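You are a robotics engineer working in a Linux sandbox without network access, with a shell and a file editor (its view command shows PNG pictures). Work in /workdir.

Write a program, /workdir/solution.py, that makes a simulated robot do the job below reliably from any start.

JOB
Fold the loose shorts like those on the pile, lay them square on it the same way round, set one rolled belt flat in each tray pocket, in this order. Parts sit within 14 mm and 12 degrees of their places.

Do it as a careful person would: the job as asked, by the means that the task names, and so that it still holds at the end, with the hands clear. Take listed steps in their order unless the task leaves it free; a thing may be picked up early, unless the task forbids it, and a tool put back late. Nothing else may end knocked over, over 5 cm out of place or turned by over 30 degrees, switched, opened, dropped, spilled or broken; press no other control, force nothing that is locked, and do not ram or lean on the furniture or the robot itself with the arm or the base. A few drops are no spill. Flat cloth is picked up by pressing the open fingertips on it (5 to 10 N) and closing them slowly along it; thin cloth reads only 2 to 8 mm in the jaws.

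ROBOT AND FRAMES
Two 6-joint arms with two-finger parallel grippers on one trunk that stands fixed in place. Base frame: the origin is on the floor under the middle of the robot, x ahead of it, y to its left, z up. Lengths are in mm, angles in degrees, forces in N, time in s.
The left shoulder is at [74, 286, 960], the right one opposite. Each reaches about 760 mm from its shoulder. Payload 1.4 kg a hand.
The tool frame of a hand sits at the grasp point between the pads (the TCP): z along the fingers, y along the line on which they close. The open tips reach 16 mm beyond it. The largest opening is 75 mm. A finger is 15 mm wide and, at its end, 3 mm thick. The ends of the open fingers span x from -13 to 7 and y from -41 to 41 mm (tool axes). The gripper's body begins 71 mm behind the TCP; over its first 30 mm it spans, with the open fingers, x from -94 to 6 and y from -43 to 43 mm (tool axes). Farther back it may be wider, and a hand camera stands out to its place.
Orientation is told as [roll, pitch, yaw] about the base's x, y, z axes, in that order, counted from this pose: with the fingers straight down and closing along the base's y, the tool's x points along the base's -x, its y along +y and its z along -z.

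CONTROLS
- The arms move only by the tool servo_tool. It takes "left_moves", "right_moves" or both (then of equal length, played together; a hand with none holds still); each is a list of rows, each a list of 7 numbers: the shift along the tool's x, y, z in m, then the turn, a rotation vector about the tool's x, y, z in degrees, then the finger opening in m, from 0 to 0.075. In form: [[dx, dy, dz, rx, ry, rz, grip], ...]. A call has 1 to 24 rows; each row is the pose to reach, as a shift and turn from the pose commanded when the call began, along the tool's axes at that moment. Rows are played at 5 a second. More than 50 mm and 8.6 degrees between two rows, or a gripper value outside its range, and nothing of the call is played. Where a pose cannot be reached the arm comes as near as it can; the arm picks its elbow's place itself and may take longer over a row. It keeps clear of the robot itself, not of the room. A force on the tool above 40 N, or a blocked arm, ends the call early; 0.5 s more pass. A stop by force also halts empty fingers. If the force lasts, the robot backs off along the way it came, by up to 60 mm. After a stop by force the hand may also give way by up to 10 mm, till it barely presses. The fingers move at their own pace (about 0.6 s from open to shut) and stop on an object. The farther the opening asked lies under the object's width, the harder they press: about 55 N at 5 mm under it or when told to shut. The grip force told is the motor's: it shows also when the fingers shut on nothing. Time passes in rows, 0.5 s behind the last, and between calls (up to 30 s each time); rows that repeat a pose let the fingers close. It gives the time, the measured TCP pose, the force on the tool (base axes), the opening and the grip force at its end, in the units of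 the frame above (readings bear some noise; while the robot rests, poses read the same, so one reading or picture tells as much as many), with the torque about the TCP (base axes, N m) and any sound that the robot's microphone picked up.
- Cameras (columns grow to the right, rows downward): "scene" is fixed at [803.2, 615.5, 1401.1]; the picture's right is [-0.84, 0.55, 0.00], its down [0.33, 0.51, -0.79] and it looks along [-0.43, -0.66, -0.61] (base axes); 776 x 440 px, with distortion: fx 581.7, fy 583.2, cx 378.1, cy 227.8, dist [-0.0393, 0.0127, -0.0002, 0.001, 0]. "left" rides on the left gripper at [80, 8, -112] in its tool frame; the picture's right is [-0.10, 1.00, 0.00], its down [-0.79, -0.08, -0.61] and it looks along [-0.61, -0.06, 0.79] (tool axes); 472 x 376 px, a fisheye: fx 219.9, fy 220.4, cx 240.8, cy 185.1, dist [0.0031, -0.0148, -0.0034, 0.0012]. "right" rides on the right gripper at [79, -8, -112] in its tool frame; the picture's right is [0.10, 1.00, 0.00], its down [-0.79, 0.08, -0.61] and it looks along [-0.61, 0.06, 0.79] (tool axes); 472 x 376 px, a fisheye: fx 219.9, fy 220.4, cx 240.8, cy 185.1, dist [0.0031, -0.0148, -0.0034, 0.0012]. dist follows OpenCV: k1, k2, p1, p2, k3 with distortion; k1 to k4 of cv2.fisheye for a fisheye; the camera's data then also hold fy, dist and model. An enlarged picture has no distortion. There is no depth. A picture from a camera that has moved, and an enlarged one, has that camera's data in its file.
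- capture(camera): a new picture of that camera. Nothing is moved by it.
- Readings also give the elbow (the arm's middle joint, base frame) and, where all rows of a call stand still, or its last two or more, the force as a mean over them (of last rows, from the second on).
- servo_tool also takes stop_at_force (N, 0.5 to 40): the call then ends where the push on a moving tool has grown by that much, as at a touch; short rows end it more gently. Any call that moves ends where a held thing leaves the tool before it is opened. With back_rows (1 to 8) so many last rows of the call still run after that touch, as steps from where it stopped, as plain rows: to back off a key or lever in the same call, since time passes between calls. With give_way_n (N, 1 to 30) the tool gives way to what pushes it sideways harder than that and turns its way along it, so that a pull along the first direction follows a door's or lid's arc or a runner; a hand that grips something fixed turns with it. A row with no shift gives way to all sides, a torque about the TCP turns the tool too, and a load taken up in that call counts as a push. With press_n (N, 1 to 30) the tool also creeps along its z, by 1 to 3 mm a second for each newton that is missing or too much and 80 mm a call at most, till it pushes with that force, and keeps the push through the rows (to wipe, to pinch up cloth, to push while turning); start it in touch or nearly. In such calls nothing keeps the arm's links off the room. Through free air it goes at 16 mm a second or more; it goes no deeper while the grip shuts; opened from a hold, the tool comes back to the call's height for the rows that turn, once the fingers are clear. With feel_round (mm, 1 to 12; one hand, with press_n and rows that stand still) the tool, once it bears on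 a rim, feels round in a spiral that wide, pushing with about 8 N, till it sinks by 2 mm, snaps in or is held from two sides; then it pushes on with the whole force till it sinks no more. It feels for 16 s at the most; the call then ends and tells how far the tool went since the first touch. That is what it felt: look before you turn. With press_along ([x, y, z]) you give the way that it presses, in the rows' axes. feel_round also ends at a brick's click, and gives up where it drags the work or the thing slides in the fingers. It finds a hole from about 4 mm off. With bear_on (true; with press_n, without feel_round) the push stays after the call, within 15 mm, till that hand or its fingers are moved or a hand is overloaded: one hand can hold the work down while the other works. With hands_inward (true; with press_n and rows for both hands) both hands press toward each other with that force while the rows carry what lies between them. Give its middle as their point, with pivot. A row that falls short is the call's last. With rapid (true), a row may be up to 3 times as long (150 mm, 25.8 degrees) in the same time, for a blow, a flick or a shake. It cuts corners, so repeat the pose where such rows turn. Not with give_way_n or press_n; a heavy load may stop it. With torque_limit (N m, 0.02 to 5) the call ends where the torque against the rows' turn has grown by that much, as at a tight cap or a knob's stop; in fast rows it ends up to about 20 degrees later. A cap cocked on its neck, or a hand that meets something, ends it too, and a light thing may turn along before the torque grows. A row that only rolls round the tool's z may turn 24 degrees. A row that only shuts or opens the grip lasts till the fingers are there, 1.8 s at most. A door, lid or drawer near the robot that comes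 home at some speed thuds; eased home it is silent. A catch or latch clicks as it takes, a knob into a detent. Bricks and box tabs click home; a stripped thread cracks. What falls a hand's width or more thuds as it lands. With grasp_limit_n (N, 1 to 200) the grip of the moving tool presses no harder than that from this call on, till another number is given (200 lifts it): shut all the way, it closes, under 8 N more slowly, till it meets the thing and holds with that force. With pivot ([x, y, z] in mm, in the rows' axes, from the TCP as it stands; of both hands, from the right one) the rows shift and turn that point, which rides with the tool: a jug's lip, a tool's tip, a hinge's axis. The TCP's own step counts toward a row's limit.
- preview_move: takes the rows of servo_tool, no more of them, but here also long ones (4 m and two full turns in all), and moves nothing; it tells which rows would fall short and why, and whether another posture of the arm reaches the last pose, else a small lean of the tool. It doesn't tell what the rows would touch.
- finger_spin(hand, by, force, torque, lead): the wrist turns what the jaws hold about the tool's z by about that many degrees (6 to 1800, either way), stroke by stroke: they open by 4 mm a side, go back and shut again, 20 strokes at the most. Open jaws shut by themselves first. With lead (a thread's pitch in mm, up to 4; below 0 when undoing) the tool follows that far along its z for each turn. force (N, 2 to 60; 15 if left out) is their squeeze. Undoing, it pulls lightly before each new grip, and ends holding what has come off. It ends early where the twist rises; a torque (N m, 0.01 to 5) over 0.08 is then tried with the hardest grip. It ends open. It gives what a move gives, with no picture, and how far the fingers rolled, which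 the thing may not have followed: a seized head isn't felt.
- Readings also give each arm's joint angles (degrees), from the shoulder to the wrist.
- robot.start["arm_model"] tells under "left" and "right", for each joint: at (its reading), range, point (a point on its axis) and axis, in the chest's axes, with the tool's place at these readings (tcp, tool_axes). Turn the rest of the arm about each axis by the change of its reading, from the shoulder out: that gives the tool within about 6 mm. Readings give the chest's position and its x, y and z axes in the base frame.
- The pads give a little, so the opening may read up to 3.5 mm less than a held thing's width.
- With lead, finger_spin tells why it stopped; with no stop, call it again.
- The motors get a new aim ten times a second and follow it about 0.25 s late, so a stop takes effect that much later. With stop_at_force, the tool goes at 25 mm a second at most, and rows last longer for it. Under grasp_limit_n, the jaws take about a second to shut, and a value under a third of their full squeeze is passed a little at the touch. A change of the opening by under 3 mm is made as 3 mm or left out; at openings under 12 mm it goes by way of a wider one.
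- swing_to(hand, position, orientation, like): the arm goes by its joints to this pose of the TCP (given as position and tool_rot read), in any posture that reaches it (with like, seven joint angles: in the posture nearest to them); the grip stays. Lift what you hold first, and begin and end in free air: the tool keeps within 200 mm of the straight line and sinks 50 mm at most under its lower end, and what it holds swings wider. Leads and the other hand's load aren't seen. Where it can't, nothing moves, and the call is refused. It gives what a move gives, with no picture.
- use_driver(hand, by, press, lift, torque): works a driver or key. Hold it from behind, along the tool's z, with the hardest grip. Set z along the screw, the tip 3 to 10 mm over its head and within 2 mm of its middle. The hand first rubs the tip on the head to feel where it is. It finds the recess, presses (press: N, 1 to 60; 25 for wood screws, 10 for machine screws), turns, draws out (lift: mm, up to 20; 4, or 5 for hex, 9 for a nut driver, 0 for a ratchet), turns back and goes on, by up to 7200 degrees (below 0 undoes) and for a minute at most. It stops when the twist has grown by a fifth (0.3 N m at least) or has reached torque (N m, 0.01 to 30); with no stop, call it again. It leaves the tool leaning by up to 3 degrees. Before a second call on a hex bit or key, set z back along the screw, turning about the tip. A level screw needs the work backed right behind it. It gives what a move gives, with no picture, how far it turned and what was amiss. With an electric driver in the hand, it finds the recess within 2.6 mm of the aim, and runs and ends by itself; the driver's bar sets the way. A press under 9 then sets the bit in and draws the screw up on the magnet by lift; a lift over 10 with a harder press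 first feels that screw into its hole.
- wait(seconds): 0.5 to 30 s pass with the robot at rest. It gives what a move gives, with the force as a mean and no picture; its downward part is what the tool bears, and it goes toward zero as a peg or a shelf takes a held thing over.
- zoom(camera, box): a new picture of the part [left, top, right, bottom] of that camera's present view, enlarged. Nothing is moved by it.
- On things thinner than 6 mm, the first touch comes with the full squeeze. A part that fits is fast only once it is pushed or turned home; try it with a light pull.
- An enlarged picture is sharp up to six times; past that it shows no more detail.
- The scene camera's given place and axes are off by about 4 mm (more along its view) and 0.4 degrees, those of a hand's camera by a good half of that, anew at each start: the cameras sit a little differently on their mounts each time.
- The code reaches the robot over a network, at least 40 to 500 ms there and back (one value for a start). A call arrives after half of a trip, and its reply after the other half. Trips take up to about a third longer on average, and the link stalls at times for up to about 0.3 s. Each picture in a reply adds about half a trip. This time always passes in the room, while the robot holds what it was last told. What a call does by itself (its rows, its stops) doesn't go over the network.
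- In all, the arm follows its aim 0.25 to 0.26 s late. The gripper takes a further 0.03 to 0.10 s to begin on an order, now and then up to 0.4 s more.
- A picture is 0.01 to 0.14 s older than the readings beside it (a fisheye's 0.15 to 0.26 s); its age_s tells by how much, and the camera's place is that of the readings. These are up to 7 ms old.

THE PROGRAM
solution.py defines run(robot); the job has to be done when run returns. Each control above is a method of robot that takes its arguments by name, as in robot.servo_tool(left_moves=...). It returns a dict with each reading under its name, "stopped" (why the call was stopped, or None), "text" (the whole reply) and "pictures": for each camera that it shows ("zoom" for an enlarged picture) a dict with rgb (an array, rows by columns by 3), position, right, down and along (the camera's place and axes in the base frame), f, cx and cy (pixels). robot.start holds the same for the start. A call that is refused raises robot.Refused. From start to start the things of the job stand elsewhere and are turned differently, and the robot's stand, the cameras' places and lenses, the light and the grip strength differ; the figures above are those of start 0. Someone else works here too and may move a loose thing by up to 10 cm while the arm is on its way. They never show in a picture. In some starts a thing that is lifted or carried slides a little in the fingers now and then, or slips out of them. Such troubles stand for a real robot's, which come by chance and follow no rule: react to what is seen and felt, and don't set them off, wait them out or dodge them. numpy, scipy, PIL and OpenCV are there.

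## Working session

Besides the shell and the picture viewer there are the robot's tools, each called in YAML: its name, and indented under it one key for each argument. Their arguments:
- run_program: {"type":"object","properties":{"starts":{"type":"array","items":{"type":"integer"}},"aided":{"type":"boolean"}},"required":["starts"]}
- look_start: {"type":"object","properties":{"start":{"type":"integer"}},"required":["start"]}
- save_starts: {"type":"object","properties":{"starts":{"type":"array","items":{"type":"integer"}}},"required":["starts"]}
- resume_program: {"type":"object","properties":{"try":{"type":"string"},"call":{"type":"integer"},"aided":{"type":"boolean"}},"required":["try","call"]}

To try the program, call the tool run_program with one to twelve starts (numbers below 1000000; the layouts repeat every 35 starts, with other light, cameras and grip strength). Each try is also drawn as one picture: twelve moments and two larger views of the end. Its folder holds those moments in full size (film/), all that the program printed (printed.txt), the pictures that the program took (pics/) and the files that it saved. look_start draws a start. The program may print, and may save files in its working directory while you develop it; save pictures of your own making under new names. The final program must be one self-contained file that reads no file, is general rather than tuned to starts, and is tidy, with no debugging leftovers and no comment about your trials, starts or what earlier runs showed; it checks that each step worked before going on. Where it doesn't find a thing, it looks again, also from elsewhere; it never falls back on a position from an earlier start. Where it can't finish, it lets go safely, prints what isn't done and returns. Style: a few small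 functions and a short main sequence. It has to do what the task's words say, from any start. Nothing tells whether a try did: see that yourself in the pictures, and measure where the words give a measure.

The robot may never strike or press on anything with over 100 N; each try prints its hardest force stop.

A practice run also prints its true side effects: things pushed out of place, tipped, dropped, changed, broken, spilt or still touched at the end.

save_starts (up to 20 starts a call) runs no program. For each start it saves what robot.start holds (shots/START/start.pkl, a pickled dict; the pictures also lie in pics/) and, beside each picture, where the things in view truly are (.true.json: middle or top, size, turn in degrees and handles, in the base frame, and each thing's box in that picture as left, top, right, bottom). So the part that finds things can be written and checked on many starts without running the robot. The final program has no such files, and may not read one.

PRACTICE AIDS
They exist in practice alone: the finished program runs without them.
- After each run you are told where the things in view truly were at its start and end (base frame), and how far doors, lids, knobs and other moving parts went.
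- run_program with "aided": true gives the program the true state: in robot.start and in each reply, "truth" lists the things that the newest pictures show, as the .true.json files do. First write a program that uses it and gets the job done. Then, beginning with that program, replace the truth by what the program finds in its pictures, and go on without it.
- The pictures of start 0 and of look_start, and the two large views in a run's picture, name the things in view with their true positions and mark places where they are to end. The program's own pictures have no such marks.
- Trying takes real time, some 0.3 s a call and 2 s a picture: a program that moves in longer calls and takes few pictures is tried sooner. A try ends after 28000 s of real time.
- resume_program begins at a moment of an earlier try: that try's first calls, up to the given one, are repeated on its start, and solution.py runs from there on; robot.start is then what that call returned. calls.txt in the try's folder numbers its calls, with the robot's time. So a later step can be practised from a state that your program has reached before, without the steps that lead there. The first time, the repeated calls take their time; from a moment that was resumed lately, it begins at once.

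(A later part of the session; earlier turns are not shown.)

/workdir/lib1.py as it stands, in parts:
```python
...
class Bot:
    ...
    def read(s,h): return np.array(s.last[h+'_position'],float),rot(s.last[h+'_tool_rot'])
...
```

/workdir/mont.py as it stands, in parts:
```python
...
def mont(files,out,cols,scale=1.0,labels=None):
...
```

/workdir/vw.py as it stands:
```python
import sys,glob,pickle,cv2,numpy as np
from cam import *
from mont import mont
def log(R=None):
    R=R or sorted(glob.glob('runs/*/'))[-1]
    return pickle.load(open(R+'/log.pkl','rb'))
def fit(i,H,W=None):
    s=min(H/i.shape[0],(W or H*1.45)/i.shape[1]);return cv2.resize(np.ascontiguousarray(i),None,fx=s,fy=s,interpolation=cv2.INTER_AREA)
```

View /workdir/v/a.png

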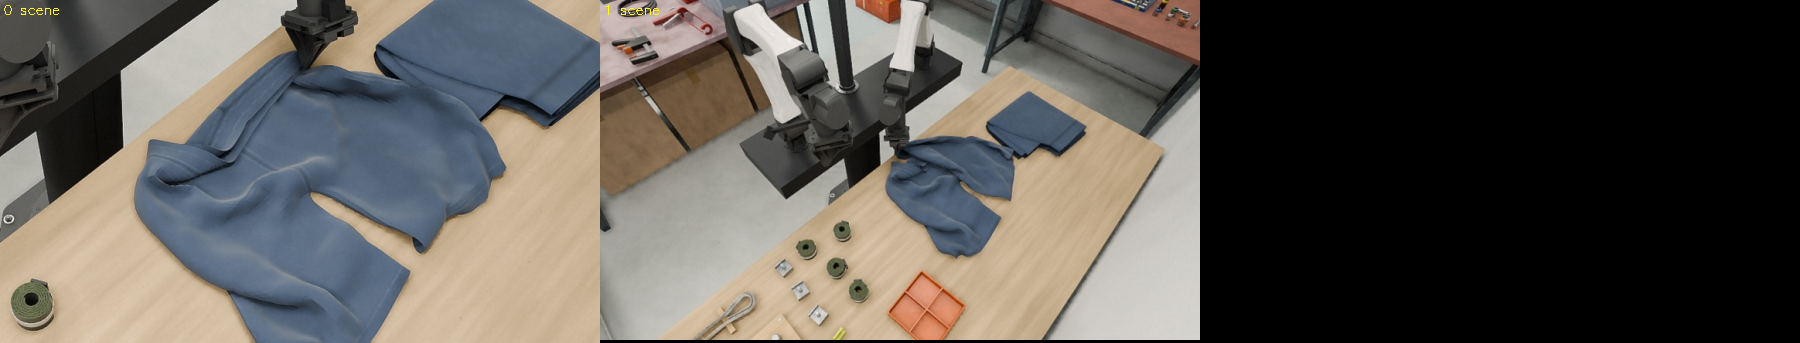

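```bash
cd /workdir; ls; cat lib1.py; cat mk.sh sh.sh
```

```text
__pycache__
an1.py
an2.py
an3.py
an4.py
an5.py
cam.py
e1.py
e10.py
e11.py
e12.py
e13.py
e14.py
e15.py
e16.py
e17.py
e18.py
e2.py
e3.py
e4.py
e5.py
e6.py
e7.py
e8.py
e9.py
kin.py
lay.py
lib0.py
lib1.py
mk.sh
mkposes.py
mont.py
pics
reach.py
runs
sh.sh
shots
solution.py
start0
t1.py
tr.py
v
vw.py
import time,pickle
import numpy as np, cv2
from scipy.spatial.transform import Rotation as Rot
np.set_printoptions(precision=1,suppress=True,linewidth=200)
DOWN=np.diag([-1.,1,-1])
BASE={'left':np.array([60.,300]),'right':np.array([60.,-300])}
STIFF=np.radians([80,80,80,10,10,10])
CAL={'right':np.array([-0.34,-2.13,2.01,-2.05,-1.47,-1.78, 0,.09,0,.15,0,.3, 0,-.14,-.04,-.7,1.1,-2.]),'left':np.array([-0.59,1.97,-2.32,2.52,-0.44,0.57, 0,0,.09,.01,.54,.85, -.15,-.39,-.03,1.4,1.1,-6.1])}
def rot(rpy): return Rot.from_euler('xyz',rpy,degrees=True).as_matrix()@DOWN
def rpy(R): return Rot.from_matrix(R@DOWN).as_euler('xyz',degrees=True)
def Rz(a): return Rot.from_euler('z',a,degrees=True).as_matrix()
def Ry(a): return Rot.from_euler('y',a,degrees=True).as_matrix()
def Rx(a): return Rot.from_euler('x',a,degrees=True).as_matrix()
def ori(az,tilt,roll=0): return Rz(az)@Ry(-tilt)@DOWN@Rz(roll)
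def azim(side,p): d=np.array(p[:2])-BASE[side];return np.degrees(np.arctan2(d[1],d[0]))
def dirv(a): return np.array([np.cos(np.radians(a)),np.sin(np.radians(a)),0])
UP=np.array([0,0,1.])
class Arm:
    def __init__(s,start,side):
        m=start['arm_model'][side];s.k=k=[0,1,3,4,5,6];s.side=side
        s.at=np.array(m['at'])[k];s.lim=np.array(m['range'])[k]
        s.pt=np.array(m['point'])[k]+start['chest position'];s.ax=np.array(m['axis'])[k];s.ax/=np.linalg.norm(s.ax,axis=1)[:,None]
        s.tcp=np.array(m['tcp'])+start['chest position'];s.R0=Rot.from_matrix(np.array(m['tool_axes']).T).as_matrix();s.cal=CAL[side]
    def fk(s,q):
        R=np.eye(3);t=np.zeros(3);A=[];P=[]
        Rs=Rot.from_rotvec(s.ax*np.radians(q-s.at)[:,None]).as_matrix()
        for i in range(6):
            A.append(R@s.ax[i]);P.append(R@s.pt[i]+t)
            t=t+R@(s.pt[i]-Rs[i]@s.pt[i]);R=R@Rs[i]
        return R@s.tcp+t,R@s.R0,np.array(A),np.array(P)
    def ik(s,p,R,q,it=40,margin=1):
        for _ in range(it):
            pp,RR,A,P=s.fk(q)
            e=np.r_[p-pp,200*Rot.from_matrix(R@RR.T).as_rotvec()]
            if np.abs(e).max()<0.3:break
            J=np.r_[np.cross(A,pp-P).T,200*A.T]
            dq=np.degrees(J.T@np.linalg.solve(J@J.T+100*np.eye(6),e))
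            q=np.clip(q+dq/max(1,np.abs(dq).max()/25),s.lim[:,0]+margin,s.lim[:,1]-margin)
        return q,np.linalg.norm(e)
    def dq(s,q):
        p,R,ax,pt=s.fk(q)
        ms=[(2,(pt[1]+pt[2])/2,1.3),(3,(pt[2]+pt[3])/2,1.0),(4,pt[4],0.45),(6,p+R@[0,0,-110],0.8),(6,p+R@[80,0,-112],0.06)]
        tau=sum((np.arange(6)<k)*(ax*np.cross(c-pt,[0,0,-9.81e-3*m])).sum(1) for k,c,m in ms)
        return s.cal[:6]+s.cal[6:12]*tau
    def shifted(s,q,dq,p,R):
        a,A=s.fk(q)[:2];b,B=s.fk(q+dq)[:2];E=B@A.T
        return b+E@(p-a),E@R
    def near(s,p,R,q):
        "joints that reach p with the turn as near to R as the limits allow"
        d=s.dq(q);lo=s.lim[:,0]+d+[3,3,25,4,8,3];hi=s.lim[:,1]+d-[3,3,6,4,8,3];q=np.clip(q,lo,hi);w=25
        for _ in range(60):
            pp,RR,A,P=s.fk(q)
            e=np.r_[p-pp,w*Rot.from_matrix(R@RR.T).as_rotvec()];J=np.r_[np.cross(A,pp-P).T,w*A.T];free=np.ones(6,bool)
            for _ in range(3):
                K=J*free;dq=np.degrees(np.linalg.solve(K.T@K+20*np.eye(6),K.T@e))
                stuck=(q<=lo)&(dq<0)|(q>=hi)&(dq>0)
                if not stuck.any(): break
                free&=~stuck
            qn=np.clip(q+dq/max(1,np.abs(dq).max()/10),lo,hi);done=np.abs(qn-q).max()<0.05;q=qn
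            if done: break
        pp,RR=s.fk(q)[:2]
        return q,pp,RR
    def command(s,p,R,q,F=None):
        q,pp,RR=s.near(p,R,q);d=-s.dq(q)
        if F is not None:
            _,_,ax,pt=s.fk(q);d=d+np.cross(ax,pp+16*RR[:,2]-pt)@F/1000/STIFF
        return (*s.shifted(q,d,pp,RR),q,np.linalg.norm(pp-p)>4)
def axes(pic): return np.array([pic['right'],pic['down'],pic['along']],float)
class Bot:
    def __init__(s,robot,start=None):
        s.r=robot;s.last=robot.start;s.cmd={};s.goal={};s.grip={};s.t0=time.time();s.log=[];s.verbose=1;s.strict=1
        s.arm={h:Arm(robot.start if 'arm_model' in robot.start else MODEL,h) for h in BASE};s.trim={h:np.zeros(3) for h in BASE};s.push={h:0 for h in BASE}
        for h in BASE: s.sync(h);s.grip[h]=s.last[h+'_gripper_width']*(s.last[h+'_gripper_width']>12)
        s.load={h:0 for h in BASE};s.states=[]
        if STATE: s.cmd,s.goal,s.grip,s.trim,s.push,s.load=pickle.loads(STATE)
    def sync(s,h): s.push[h]=0;s.cmd[h]=s.read(h);s.goal[h]=s.pose(h)
    def read(s,h): return np.array(s.last[h+'_position'],float),rot(s.last[h+'_tool_rot'])
    def q(s,h): return np.array(s.last[h+'_joint angles'])[s.arm[h].k]
    def pose(s,h): a=s.arm[h];q=s.q(h);return a.shifted(q,a.dq(q),*s.read(h))
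    def report(s,hs,tag=''):
        r=s.last
        for h in hs:
            p,R=s.pose(h);c,C=s.goal[h]
            if tag: print(f"{tag} t={r['time_s']} {h[0]} p={p} e={p-c} re={Rot.from_matrix(R@C.T).as_rotvec(degrees=True)} F={r[h+'_wrist_force']} w={r[h+'_gripper_width']} q={s.q(h).astype(int)}")
        ex=[l[:150] for l in r['text'].split('\n') if not l.startswith(('left_','right_','chest','time_s','left joints','right joints','truth','stops so far'))]
        if ex or r['stopped']: print('   !!',r['stopped'],ex)
    def play(s,paths,tag='',**kw):
        n=len(next(iter(paths.values())))
        for i in range(0,n,24):
            a={};end={};told=0
            for h,path in paths.items():
                p0,R0=s.cmd[h];q=s.q(h);rows=[];pl,Rl=p0,R0
                lim=3 if kw.get('rapid') else 1
                for p,R,g,F in path[i:i+24]:
                    c,C,q,bad=s.arm[h].command(p+s.trim[h],R,q,F)
                    if bad and not told: print('   unreachable?',tag,h,p,q);told=1
                    d=np.linalg.norm(c-pl);w=Rot.from_matrix(Rl.T@C).as_rotvec(degrees=True)
                    k=min(1,lim*49.5/max(d,1e-6),lim*8.5/max(np.linalg.norm(w),1e-6))
                    pl,Rl=pl+(c-pl)*k,Rl@Rot.from_rotvec(w*k,degrees=True).as_matrix()
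                    rows.append([*map(float,R0.T@(pl-p0)/1000),*map(float,Rot.from_matrix(R0.T@Rl).as_rotvec(degrees=True)),float(g)/1000])
                a[h+'_moves']=rows;end[h]=(pl,Rl,p,R,g)
            s.last=s.r.servo_tool(**a,**kw)
            for h,(c,C,p,R,g) in end.items(): s.cmd[h]=(c,C);s.goal[h]=(p,R);s.grip[h]=g
            s.report(paths,tag if i+24>=n else '')
            if s.last['stopped'] or any('out of reach' in k for k in s.last):
                for h in paths: s.sync(h)
            s.states.append((s.last['time_s'],pickle.dumps((s.cmd,s.goal,s.grip,s.trim,s.push,s.load))));pickle.dump(s.states,open('states.pkl','wb'))
            if s.last['stopped'] or any('out of reach' in k for k in s.last):
                if s.strict: s.snap('scene');raise SystemExit
                break
        return s.last
    def go(s,tag='',step=44,turn=7.8,n=1,hold=0,push=0,load=None,**kw):
        T={h:kw.pop(h) for h in BASE if h in kw}
        T={h:(v if isinstance(v,list) else [v]) for h,v in T.items()}
        if load is not None: s.load.update({h:load for h in T})
        paths={h:[] for h in T};cur={h:(*s.goal[h],s.grip[h]) for h in T};f0={h:s.push[h] for h in T}
        for k in range(len(next(iter(T.values())))):
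            m=n;seg={}
            for h in T:
                t=T[h][k];p0,R0,g0=cur[h]
                p=p0 if t[0] is None else np.array(t[0],float);R=R0 if t[1] is None else t[1];g=t[2] if len(t)>2 else g0
                w=Rot.from_matrix(R0.T@R).as_rotvec();seg[h]=(p0,R0,g0,p,w,g);cur[h]=(p,R,g)
                m=max(m,int(np.ceil(np.linalg.norm(p-p0)/step)),int(np.ceil(np.degrees(np.linalg.norm(w))/turn)))
            for h,(p0,R0,g0,p,w,g) in seg.items():
                paths[h]+=[(p0+(p-p0)*u,R0@Rot.from_rotvec(w*u).as_matrix(),g0+(g-g0)*u,-UP*(f0[h]+(push-s.load[h]-f0[h])*u)) for u in np.arange(1,m+1)/m];f0[h]=s.push[h]=push-s.load[h]
        for h in paths: paths[h]+=[paths[h][-1]]*hold
        return s.play(paths,tag,**kw)
    def settle(s,*hs,tol=2.5,tag=''):
        for _ in range(3):
            e={h:s.goal[h][0]-s.pose(h)[0] for h in hs}
            if max(np.linalg.norm(v) for v in e.values())<tol: break
            for h in hs: s.trim[h]=np.clip(s.trim[h]+0.8*e[h],-25,25)
            s.go(**{h:(None,None) for h in hs},n=2)
        s.report(hs,tag)
    def snap(s,cam='scene',box=None):
        r=s.r.zoom(camera=cam,box=box) if box else s.r.capture(camera=cam)
        T=[t for t in r.get('truth',[]) if 'own_corners' in t]
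        if T:
            t=T[0];s.T=np.array(t['own_corners'])
            m=str(s.T.astype(int).tolist())+f" neck {t.get('neck')} open {t['lies_open']} top {t['top_z']}"
            s.N=np.array(t.get('neck'));s.tr=t
            if m!=getattr(s,'m','') and s.verbose: print('   T',m);s.m=m
        pic=dict(r['pictures']['zoom' if box else cam])
        if cam!='scene':
            a=s.arm[cam];q=s.q(cam);R=s.pose(cam)[1]
            p,M=a.shifted(q,a.dq(q),np.array(pic['position'],float),axes(pic).T)
            pic['position']=p+R@a.cal[15:];pic['right'],pic['down'],pic['along']=(Rot.from_rotvec(R@a.cal[12:15],degrees=True).as_matrix()@M).T
        s.log.append(dict(pic=pic,cam=cam,truth=r.get('truth'),pose={h:s.pose(h) for h in BASE}));pickle.dump(s.log,open('log.pkl','wb'))
        return pic
    def look(s,P,size=200):
        "scene zoom around a point"
        pic=s.log[0]['pic'] if s.log and s.log[0]['cam']=='scene' and s.log[0]['pic']['rgb'].shape[0]==440 else SCENE
        c=axes(pic)@(np.array(P,float)-pic['position']);u=c[:2]/c[2]*pic['f']+[pic['cx'],pic['cy']];w=size/c[2]*pic['f']
        b=[max(0,u[0]-w*.7),max(0,u[1]-w*.45),min(776,u[0]+w*.7),min(440,u[1]+w*.45)]
        return s.snap('scene',[int(x) for x in b])
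    def rows(s,tag='',**kw):
        T={h:kw.pop(h) for h in BASE if h in kw}
        return s.play({h:[(np.array(t[0],float),t[1],t[2] if len(t)>2 else s.grip[h],UP*s.load[h]) for t in v] for h,v in T.items()},tag,**kw)
def tcp_for(tip,R): 
    "TCP that puts the lowest edge of the shut tips at this point"
    return np.array(tip,float)-16*R[:,2]+UP*abs(R[2,0])*3
def pinch_ori(h,p,close,tilt):
    "tool turned so that the jaws close level along the azimuth close, leaning outward as far as that allows"
    az=azim(h,p);a=(close-90-az+90)%180-90+az
    return ori(a,tilt,0)
def pinch(b,h,tip,R,opening=40,force=7,rows=8,watch=None):
    p=tcp_for(tip,R)
    b.go(**{h:(p+UP*25,R,opening)},step=30,hold=1);b.settle(h)
    b.go(**{h:(p,R)},n=4);b.go(**{h:(None,None)},n=8,push=force,tag='press')
    if watch: watch()
    b.go(**{h:(None,None,0)},n=rows,hold=3,push=force,tag='pinch')
    if watch: watch()
    b.go(**{h:(p+UP*15,R)},n=4,tag='raise');b.trim[h][:]=0
MODEL= {'arm_model': {'left': {'at': [49.69, 28.47, 0.0, 68.45, 82.78, 89.63, 49.44], 'range': [[-148.0, 173.0], [-88.0, 118.0], [0.0, 0.0], [2.0, 175.0], [-88.0, 88.0], [2.0, 178.0], [-118.0, 118.0]], 'point': [[60.0, 300.0, -40.9], [72.9, 284.7, 0.0], [72.9, 284.7, 0.0], [154.3, 188.8, 232.1], [316.3, -2.2, 262.1], [342.2, -32.6, 188.3], [316.5, -2.8, 152.8]], 'axis': [[0.0, 0.0, -1.0], [0.7626, 0.6469, 0.0], [0.0, 0.0, 0.0], [0.7626, 0.6469, 0.0], [0.7626, 0.6469, 0.0], [0.6469, -0.7626, 0.0051], [0.0016, 0.0081, 1.0]], 'slides': [False, False, False, False, False, False, False], 'tcp': [272.3, -3.7, 21.9], 'tool_axes': [[-1.0, 0.0044, 0.0016], [0.0044, 1.0, -0.0081], [-0.0016, -0.0081, -1.0]]}, 'right': {'at': [2.83, 4.21, 0.0, 99.97, 75.74, 89.8, 2.78], 'range': [[-148.0, 173.0], [-88.0, 118.0], [0.0, 0.0], [2.0, 175.0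], [-88.0, 88.0], [2.0, 178.0], [-118.0, 118.0]], 'point': [[60.0, -300.0, -40.9], [80.0, -299.0, 0.0], [80.0, -299.0, 0.0], [99.3, -298.0, 263.3], [351.3, -285.6, 261.4], [390.8, -283.6, 187.5], [351.4, -285.5, 152.1]], 'axis': [[0.0, 0.0, 1.0], [-0.0494, 0.9988, 0.0], [0.0, 0.0, 0.0], [-0.0494, 0.9988, 0.0], [-0.0494, 0.9988, 0.0], [-0.9988, -0.0494, -0.0013], [0.0011, 0.0036, -1.0]], 'slides': [False, False, False, False, False, False, False], 'tcp': [307.6, -285.0, 21.1], 'tool_axes': [[-1.0, -0.0008, -0.0011], [-0.0008, 1.0, 0.0036], [0.0011, 0.0036, -1.0]]}}, 'chest position': [0.1, 0.1, 960.0]}
SCENE= {'position': [759.4, -568.5, 1651.6], 'right': [0.7033, 0.7109, 0.0], 'down': [0.5805, -0.5743, -0.5772], 'along': [-0.4104, 0.4059, -0.8166], 'f': 418.4, 'cx': 378.1, 'cy': 227.8}
def lean(h,p,least=10): return max(least,np.interp(np.hypot(*(np.array(p[:2])-BASE[h])),[430,490,550,610,670,720],[0,10,25,40,55,70]))
def carry(b,h,P,Q,z=740):
    R=ori(azim(h,P),lean(h,P));R2=ori(azim(h,Q),lean(h,P))
    p=np.array([*P,758.])-16*R[:,2];q=np.array([*Q,z+20.])-16*R2[:,2]
    b.go(**{h:[(p+UP*90,R,75),(p+UP*30,R)]},hold=1);b.go(**{h:(p,R)},n=2,hold=1)
    b.go(**{h:(None,None,0)},n=1,hold=2)
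    b.go(**{h:[(p+UP*60,R),(q+UP*60,R2),(q+UP*15,R2),(q,R2)]},hold=1)
    b.go(**{h:[(None,None,70),(None,None),(q+UP*80,R2)]});b.trim[h][:]=0
def pinch2(b,T,force=7,rows=7,watch=None):
    "T: hand -> (tip,R,opening)"
    P={h:tcp_for(t[0],t[1]) for h,t in T.items()}
    b.go(**{h:[(P[h]+UP*110,T[h][1],T[h][2]),(P[h]+UP*25,None)] for h in T},hold=1);b.settle(*T)
    b.go(**{h:(P[h]-UP*4,None) for h in T},n=4);b.go(**{h:(None,None) for h in T},n=7,push=force,tag='press')
    if watch: watch()
    b.go(**{h:(None,None,0) for h in T},n=rows,hold=2,push=force,tag='pinch')
    if watch: watch()
    b.go(**{h:(P[h]+UP*15,None) for h in T},n=4)
    for h in T: b.trim[h][:]=0
def can(b,**T):
    a={}
    for h,v in T.items():
        p0,R0=b.cmd[h];q=b.q(h);rows=[]
        for p,R in (v if isinstance(v,list) else [v]):
            c,C,q,bad=b.arm[h].command(np.array(p,float),R,q)
            rows.append([*map(float,R0.T@(c-p0)/1000),*map(float,Rot.from_matrix(R0.T@C).as_rotvec(degrees=True)),0.04])
        a[h+'_moves']=rows
    return b.r.preview_move(**a)['text']
#!/bin/bash
# mk.sh e.py [run [call]]
python3 - "$@" <<'Q'
import sys,pickle,glob,os
st=None
if len(sys.argv)>2:
    R=glob.glob(f'runs/{sys.argv[2]}*')[0];calls=[l.split() for l in open(R+'/calls.txt')]
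    c=int(sys.argv[3]) if len(sys.argv)>3 else int(calls[-1][0]);t=[float(l[1]) for l in calls if int(l[0])==c][0]
    S=[s for s in pickle.load(open(R+'/states.pkl','rb')) if s[0]<=t+0.05];st=S[-1][1];print(R,'call',c,'t',t,S[-1][0])
open('solution.py','w').write(open('lib1.py').read()+f'STATE={st!r}\n'+open(sys.argv[1]).read())
Q
#!/bin/bash
R=${R:-$(ls -d runs/*/ | tail -1)}
[ -z "$Q" ] && cut -c1-${W:-200} $R/printed.txt
python3 - "$R" "$@" <<'Q'
import sys
from vw import *
L=log(sys.argv[1]);cols=int(sys.argv[2]) if len(sys.argv)>2 else 4;H=int(sys.argv[3]) if len(sys.argv)>3 else 330
idx=list(range(len(L)))
if len(sys.argv)>4: idx=eval('idx['+sys.argv[4]+']')
mont([fit(L[i]['pic']['rgb'][:,:,::-1],H,min(H*1.5,1990//cols)) for i in idx],'v/a.png',cols,1,[f"{i} {L[i]['cam']}" for i in idx])
Q
```

```bash
cd /workdir; cat e11.py; echo ------; cat e13.py; echo ------; cat e14.py; echo -----; cat e16.py; ls runs; ls runs/024_start5 runs/024_start5/pics | head -60
```

```text
def run(robot):
    b=Bot(robot)
    carry(b,'right',(530,-169),(520,-450));carry(b,'right',(359,-256),(430,-450))
    A=np.array([588,50,741.]);R=ori(-15,32,0)
    b.go(left=[([480,100,960],ori(-25,25,0),40),(A+[-20,5,130],R)],right=[([300,-330,1000],ori(30,25),75),([260,-300,1150],ori(40,70))],hold=1)
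    pinch(b,'left',A,R,36)
    b.go(left=(A+[0,0,110],ori(-15,40)),step=25,load=1)
    b.go(left=[([520,90,1100],ori(-35,70)),([470,60,1420],ori(-62,105))],load=3.5,hold=12,tag='hang')
    b.look([470,30,1150],450)
    M=b.N;B=b.T[2];A=b.T[3];d=A-B;az=np.degrees(np.arctan2(d[1],d[0]));print('az',az)
    R=ori(az,85)
    b.go(right=(M-R[:,2]*150,R),hold=2,tag='pre');b.snap('right');b.snap('right',[140,0,340,260])
------
def run(robot):
    b=Bot(robot)
    B=np.array([390,-13,1093.]);R=ori(36,65);up=-R[:,0];B=B-R[:,1]*10
    b.go(right=[(B-R[:,2]*70+up*17,R)],step=30,hold=1);b.snap('right')
    b.go(right=[(B+R[:,2]*4+up*17,R)],step=20,hold=1,tag='in')
    b.snap('right');b.look(B,150)
    b.go(right=(None,None,0),n=4,hold=2,tag='shut')
    yc=20
    b.load['left']=1.8;b.load['right']=1.8
    def both(x,z,t): return ([x,yc+178,z],ori(-15,t)),([x,yc-178,z],ori(15,t,-75))
    P=[both(300,1260,75),both(200,1235,70),both(440,990,35),both(650,790,30),both(680,762,30)]
    b.go(left=[([420,130,1380],ori(-35,95)),P[0][0],P[1][0]],right=[([380,-90,1200],ori(30,70,-45)),P[0][1],P[1][1]],step=30,tag='S2')
    b.go(left=[p[0] for p in P[2:]],right=[p[1] for p in P[2:]],step=35,load=0,hold=1,tag='laid')
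    b.go(left=(None,None,25),right=(None,None,25),n=1,hold=1)
    b.go(left=[([690,yc+178,850],None),([450,330,1000],ori(-20,25))],right=[([690,yc-178,850],None),([420,-330,1000],ori(30,15,-30))],tag='away')
    b.look([450,yc,740],600);b.snap('left');b.snap('right')
------
def run(robot):
    b=Bot(robot)
    M=[664,20,741];C=[408,15,741]
    RM=ori(-12,43);RC=ori(28,40)
    pinch2(b,dict(left=(M,RM,50),right=(C,RC,50)),watch=lambda:(b.look(M,120),b.look(C,120)))
    b.go(left=([650,20,900],ori(-20,55)),right=([395,15,900],ori(40,55)),load=1,step=25,tag='up');b.look([500,20,800],450)
    b.go(left=([600,90,1090],ori(-25,70)),right=([385,-40,1090],ori(40,65)),load=1.8,step=30,hold=4,tag='up');b.look([450,20,950],450)
    b.go(left=([400,200,1090],ori(-30,55,45)),right=([400,-52,1090],ori(40,55,0)),step=25,hold=4,tag='turn');b.look([400,20,950],450)
    b.snap('left');b.snap('right')
-----
def run(robot):
    b=Bot(robot)
    def both(x,y,z,t): return ([x,y,z],ori(-20,t,-95)),([x,y-255,z],ori(35,t,-75))
    P=[both(400,130,1100,50),both(290,60,1080,45),both(440,140,900,30),both(560,205,775,25),both(585,215,760,25)]
    b.go(left=[p[0] for p in P[:2]],right=[p[1] for p in P[:2]],step=30,tag='turn');b.look([330,0,900],450)
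    b.go(left=[p[0] for p in P[2:]],right=[p[1] for p in P[2:]],step=30,load=0,hold=1,tag='laid');b.look([430,0,740],500)
    b.go(left=(None,None,25),right=(None,None,25),n=1,hold=1)
    b.go(left=[([600,215,830],None),([450,330,1000],ori(-20,25))],right=[([600,-40,830],None),([300,-400,1000],ori(0,15,0))],hold=1,tag='away')
    b.look([430,0,740],500)
002_start1
004_start5
005_start5
006_start5
007_start0
007_start13
007_start14
007_start18
007_start2
007_start27
007_start30
007_start31
007_start34
007_start4
007_start6
007_start9
008_start5
009_start5
010_start5
011_start5
012_start5
013_start5
014_start0
015_start9
016_start40
016_start5
016_start75
017_start5
018_start5
019_start5
020_start5
021_start5
022_start5
023_start5
024_start5
025_start5
026_start5
027_start5
028_start5
029_start5
030_start5
031_start5
032_start5
runs/024_start5:
calls.txt
film
film.png
log.pkl
pics
printed.txt
solution.py
states.pkl

runs/024_start5/pics:
033_zoom.json
033_zoom.png
035_right.json
035_right.png
038_right.json
038_right.png
039_zoom.json
039_zoom.png
048_zoom.json
048_zoom.png
049_left.json
049_left.png
050_right.json
050_right.png
```

View /workdir/start0/pics/000_scene.png

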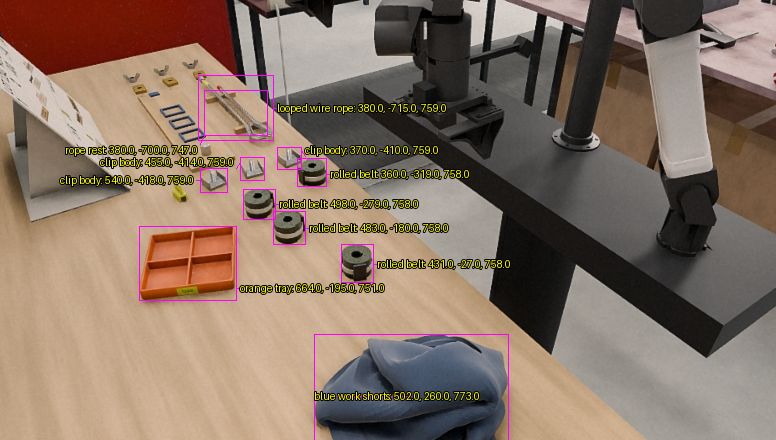

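```bash
cd /workdir; cat runs/024_start5/printed.txt | cut -c1-250; cat runs/024_start5/calls.txt; python3 -c "
import json,glob
f=sorted(glob.glob('shots/5/pics/*scene.true.json'))[0];print(open(f).read()[:4000])"; ls runs/007_start0/pics runs/007_start2/pics
```

```text
   T [[540, 15, 978], [392, 39, 774], [393, -17, 1093], [466, 48, 1430]] neck [448.0, -17.0, 1245.0] open 0.12 top 1444.0
in t=56.6 r p=[ 398.9  -12.7 1107.2] e=[-5.7  2.1  0.4] re=[0.1 0.5 0. ] F=[-3.8, -2.6, -3.3] w=72.8 q=[ 42  -3 100  19  96   4]
   T [[539, 24, 977], [401, 15, 775], [396, -23, 1093], [466, 48, 1431]] neck [456.0, -21.0, 1246.0] open 0.12 top 1444.0
   T [[549, 27, 978], [397, 36, 774], [405, -26, 1092], [466, 48, 1431]] neck [457.0, -19.0, 1245.0] open 0.12 top 1444.0
shut t=60.1 r p=[ 400.8  -12.  1109.3] e=[-3.8  2.7  2.6] re=[0.4 0.2 0.1] F=[-1.4, -0.3, 0.5] w=1.8 q=[ 42  -3 100  19  96   4]
S2 t=64.5 l p=[ 198.7  192.  1233.9] e=[-1.3 -6.  -1.1] re=[-2.8  0.4 -2.2] F=[3.7, -0.3, -3.8] w=2.6 q=[ 86 -38  86  82 151  41]
S2 t=64.5 r p=[ 198.4 -150.9 1237.4] e=[-1.6  7.1  2.4] re=[ 4.7 -2.   5.6] F=[3.3, 1.0, -0.8] w=1.8 q=[ 99 -25  88  82 160 -17]
laid t=69.8 l p=[693.7 189.9 787.9] e=[13.7 -8.1 25.9] re=[-2.1 -6.8 -0.4] F=[-8.2, 0.7, 3.6] w=2.6 q=[ 9 80 20 39 86 -5]
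laid t=69.8 r p=[ 673.7 -145.2  766.7] e=[-6.3 12.8  4.7] re=[1.1 0.4 0.5] F=[-4.3, -0.4, 1.4] w=1.8 q=[ 18  76  36  38  91 -70]
away t=75.0 l p=[456.3 326.9 997.1] e=[ 6.3 -3.1 -2.9] re=[ 0.1 -0.4  0.3] F=[5.4, 0.7, 1.2] w=24.7 q=[ -5  12  86  54  80 -23]
away t=75.0 r p=[ 420.8 -330.7 1002.3] e=[ 0.8 -0.7  2.3] re=[ 0.4 -0.2  0.1] F=[5.2, 0.4, 2.7] w=24.7 q=[ -2  14  83  71  83 -60]
   T [[218, 289, 755], [228, -270, 755], [686, -165, 754], [677, 196, 744]] neck [673.0, 20.0, 742.0] open 0.92 top 767.0
1 2.8 s servo_tool
2 4.3 s servo_tool
3 6.0 s servo_tool
4 9.4 s servo_tool
5 11.3 s servo_tool
6 14.0 s servo_tool
7 15.4 s servo_tool
8 17.1 s servo_tool
9 20.1 s servo_tool
10 22.0 s servo_tool
11 25.6 s servo_tool
12 27.5 s servo_tool
13 28.7 s servo_tool
14 31.1 s servo_tool
15 33.6 s servo_tool
16 37.7 s servo_tool
17 39.3 s servo_tool
18 41.0 s servo_tool
19 46.7 s servo_tool
20 47.9 s servo_tool
21 48.2 s zoom
22 50.9 s servo_tool
23 51.3 s capture
24 51.8 s zoom
25 54.0 s servo_tool
26 54.4 s capture
27 56.6 s servo_tool
28 56.9 s capture
29 57.4 s zoom
30 60.1 s servo_tool
31 64.5 s servo_tool
32 69.8 s servo_tool
33 71.7 s servo_tool
34 75.0 s servo_tool
35 75.3 s zoom
36 75.9 s capture
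37 76.4 s capture
{"time_s": 0.0, "things": [{"name": "blue work shorts", "centre": [489.0, 44.0, 773.0], "corners": [[536.0, 166.0, 741.0], [382.0, 111.0, 779.0], [438.0, -71.0, 744.0], [606.0, -17.0, 749.0]], "top_z": 855.0, "own_corners": [[443.0, 60.0, 741.0], [441.0, -54.0, 741.0], [548.0, -76.0, 747.0], [583.0, 44.0, 742.0]], "lies_open": 0.18, "neck": [511.0, -30.0, 741.0], "box": [423, 189, 511, 282]}, {"name": "orange tray", "centre": [680.0, -356.0, 751.0], "size": [150.0, 150.0, 22.0], "yaw": -85.0, "tilt": 0, "foot_top_z": [740.0, 762.0], "box": [371, 349, 473, 458]}, {"name": "rolled belt", "centre": [352.0, -369.0, 758.0], "size": [54.0, 55.0, 36.0], "yaw": -151.0, "tilt": 0, "foot_top_z": [740.0, 776.0], "box": [302, 285, 325, 314]}, {"name": "rolled belt", "centre": [323.0, -481.0, 758.0], "size": [54.0, 55.0, 36.0], "yaw": -66.0, "tilt": 0, "foot_top_z": [740.0, 776.0], "box": [253, 309, 281, 337]}, {"name": "rolled belt", "centre": [530.0, -169.0, 758.0], "size": [54.0, 55.0, 36.0], "yaw": -95.0, "tilt": 0, "foot_top_z": [740.0, 776.0], "box": [416, 281, 440, 308]}, {"name": "rolled belt", "centre": [359.0, -256.0, 758.0], "size": [54.0, 55.0, 36.0], "yaw": -165.0, "tilt": 0, "foot_top_z": [740.0, 776.0], "box": [340, 258, 362, 285]}, {"name": "clip body", "centre": [320.0, -560.0, 759.0], "size": [36.0, 40.0, 37.0], "yaw": -86.0, "tilt": 0, "foot_top_z": [740.0, 777.0], "box": [225, 334, 251, 360]}, {"name": "clip body", "centre": [405.0, -564.0, 759.0], "size": [36.0, 40.0, 37.0], "yaw": -97.0, "tilt": 0, "foot_top_z": [740.0, 777.0], "box": [246, 363, 273, 390]}, {"name": "clip body", "centre": [490.0, -568.0, 759.0], "size": [36.0, 40.0, 37.0], "yaw": -81.0, "tilt": 0, "foot_top_z": [740.0, 777.0], "box": [268, 394, 296, 422]}, {"name": "lot tag", "centre":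 [565.0, -560.0, 759.0], "size": [32.0, 18.0, 39.0], "yaw": -82.0, "tilt": 0, "foot_top_z": [740.0, 778.0], "box": [301, 423, 319, 444]}]}
runs/007_start0/pics:
000_left.json
000_left.png
000_right.json
000_right.png
000_scene.json
000_scene.png
002_left.json
002_left.png
003_right.json
003_right.png
006_left.json
006_left.png
007_zoom.json
007_zoom.png

runs/007_start2/pics:
000_left.json
000_left.png
000_right.json
000_right.png
000_scene.json
000_scene.png
002_left.json
002_left.png
003_right.json
003_right.png
006_left.json
006_left.png
007_zoom.json
007_zoom.png
```

```bash
cd /workdir; ls v; cat vw.py mont.py cam.py; python3 - <<'Q'
import cv2,glob
from mont import *
ims=[]
for s in (0,2,9,13,18,31):
    for f in sorted(glob.glob(f'runs/007_start{s}/pics/00[67]_*.png')):
        ims.append(cv2.imread(f))
from vw import fit
mont([fit(i,376,480) for i in ims],'v/a.png',4,1,[str(i) for i in range(len(ims))])
Q
```

```text
a.png
b.png
obs40.pkl
obs5.pkl
obs75.pkl
import sys,glob,pickle,cv2,numpy as np
from cam import *
from mont import mont
def log(R=None):
    R=R or sorted(glob.glob('runs/*/'))[-1]
    return pickle.load(open(R+'/log.pkl','rb'))
def fit(i,H,W=None):
    s=min(H/i.shape[0],(W or H*1.45)/i.shape[1]);return cv2.resize(np.ascontiguousarray(i),None,fx=s,fy=s,interpolation=cv2.INTER_AREA)
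import sys,cv2,numpy as np
def mont(files,out,cols,scale=1.0,labels=None):
    ims=[cv2.imread(f) if isinstance(f,str) else f for f in files]
    h=max(i.shape[0] for i in ims);w=max(i.shape[1] for i in ims)
    rows=(len(ims)+cols-1)//cols
    M=np.zeros((rows*h,cols*w,3),np.uint8)
    for k,i in enumerate(ims):
        i=i.copy()
        l=labels[k] if labels else (files[k][-30:] if isinstance(files[k],str) else str(k))
        cv2.putText(i,l,(3,14),0,0.45,(0,255,255),1)
        M[k//cols*h:k//cols*h+i.shape[0],k%cols*w:k%cols*w+i.shape[1]]=i
    if scale!=1: M=cv2.resize(M,None,fx=scale,fy=scale,interpolation=cv2.INTER_AREA if scale<1 else cv2.INTER_CUBIC)
    cv2.imwrite(out,M)
if __name__=='__main__':
    mont(sys.argv[4:],sys.argv[1],int(sys.argv[2]),float(sys.argv[3]))
import json,cv2,numpy as np,pickle
def load(p):
    d=json.load(open(p.replace('.png','.json')))
    d['rgb']=cv2.imread(p)[:,:,::-1].copy()
    for k in ('position','right','down','along'): d[k]=np.array(d[k],float)
    return d
def axes(pic): return np.array([pic['right'],pic['down'],pic['along']],float)
def project(pic,P):
    P=np.asarray(P,float); c=(P-pic['position'])@axes(pic).T
    x,y,z=c[...,0],c[...,1],c[...,2]
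    k=pic.get('dist')
    if pic.get('model')=='fisheye':
        r=np.hypot(x,y)+1e-9; t=np.arctan2(r,z)
        s=t*(1+k[0]*t**2+k[1]*t**4+k[2]*t**6+k[3]*t**8)/r
        u,v=x*s,y*s
    else:
        z=np.maximum(z,1e-3);u,v=x/z,y/z
        if k is not None:
            r2=u*u+v*v;s=1+k[0]*r2+k[1]*r2**2+k[4]*r2**3
            u,v=u*s+2*k[2]*u*v+k[3]*(r2+2*u*u),v*s+k[2]*(r2+2*v*v)+2*k[3]*u*v
    return np.stack([u*pic['f']+pic['cx'],v*pic.get('fy',pic['f'])+pic['cy']],-1)
def rays(pic,px):
    px=np.asarray(px,float).reshape(-1,2)
    n=(px-[pic['cx'],pic['cy']])/[pic['f'],pic.get('fy',pic['f'])]
    k=pic.get('dist')
    if pic.get('model')=='fisheye':
        rd=np.hypot(*n.T)+1e-9;t=rd.copy()
        for _ in range(8): t=rd/(1+k[0]*t**2+k[1]*t**4+k[2]*t**6+k[3]*t**8)
        c=np.c_[n*(np.sin(t)/rd)[:,None],np.cos(t)]
    else:
        if k is not None: n=cv2.undistortPoints(n[:,None],np.eye(3),np.array(k,float))[:,0]
        c=np.c_[n,np.ones(len(n))];c/=np.linalg.norm(c,axis=1)[:,None]
    return c@axes(pic)
def unproj(pic,px,z=740):
    d=rays(pic,px);return pic['position']+d*((z-pic['position'][2])/d[:,2])[:,None]
def ortho(pic,x0,x1,y0,y1,z=740,s=1.0,grid=0):
    # up = +x, left = +y
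    X,Y=np.meshgrid(np.arange(x1,x0,-s),np.arange(y1,y0,-s),indexing='ij')
    uv=project(pic,np.stack([X,Y,np.full_like(X,z)],-1)).astype(np.float32)
    im=cv2.remap(np.ascontiguousarray(pic['rgb'][:,:,::-1]),uv[...,0],uv[...,1],cv2.INTER_CUBIC)
    if grid:
        o=im.copy()
        for x in range(int(np.ceil(x0/grid))*grid,int(x1),grid):
            r=int((x1-x)/s);cv2.line(o,(0,r),(im.shape[1],r),(255,255,255),1);cv2.putText(im,str(x),(0,r-2),0,0.4,(0,0,255),1)
        for y in range(int(np.ceil(y0/grid))*grid,int(y1),grid):
            c=int((y1-y)/s);cv2.line(o,(c,0),(c,im.shape[0]),(255,255,255),1);cv2.putText(im,str(y),(c+2,im.shape[0]-4),0,0.4,(0,0,255),1)
        im=cv2.addWeighted(im,0.8,o,0.2,0)
    return im
```

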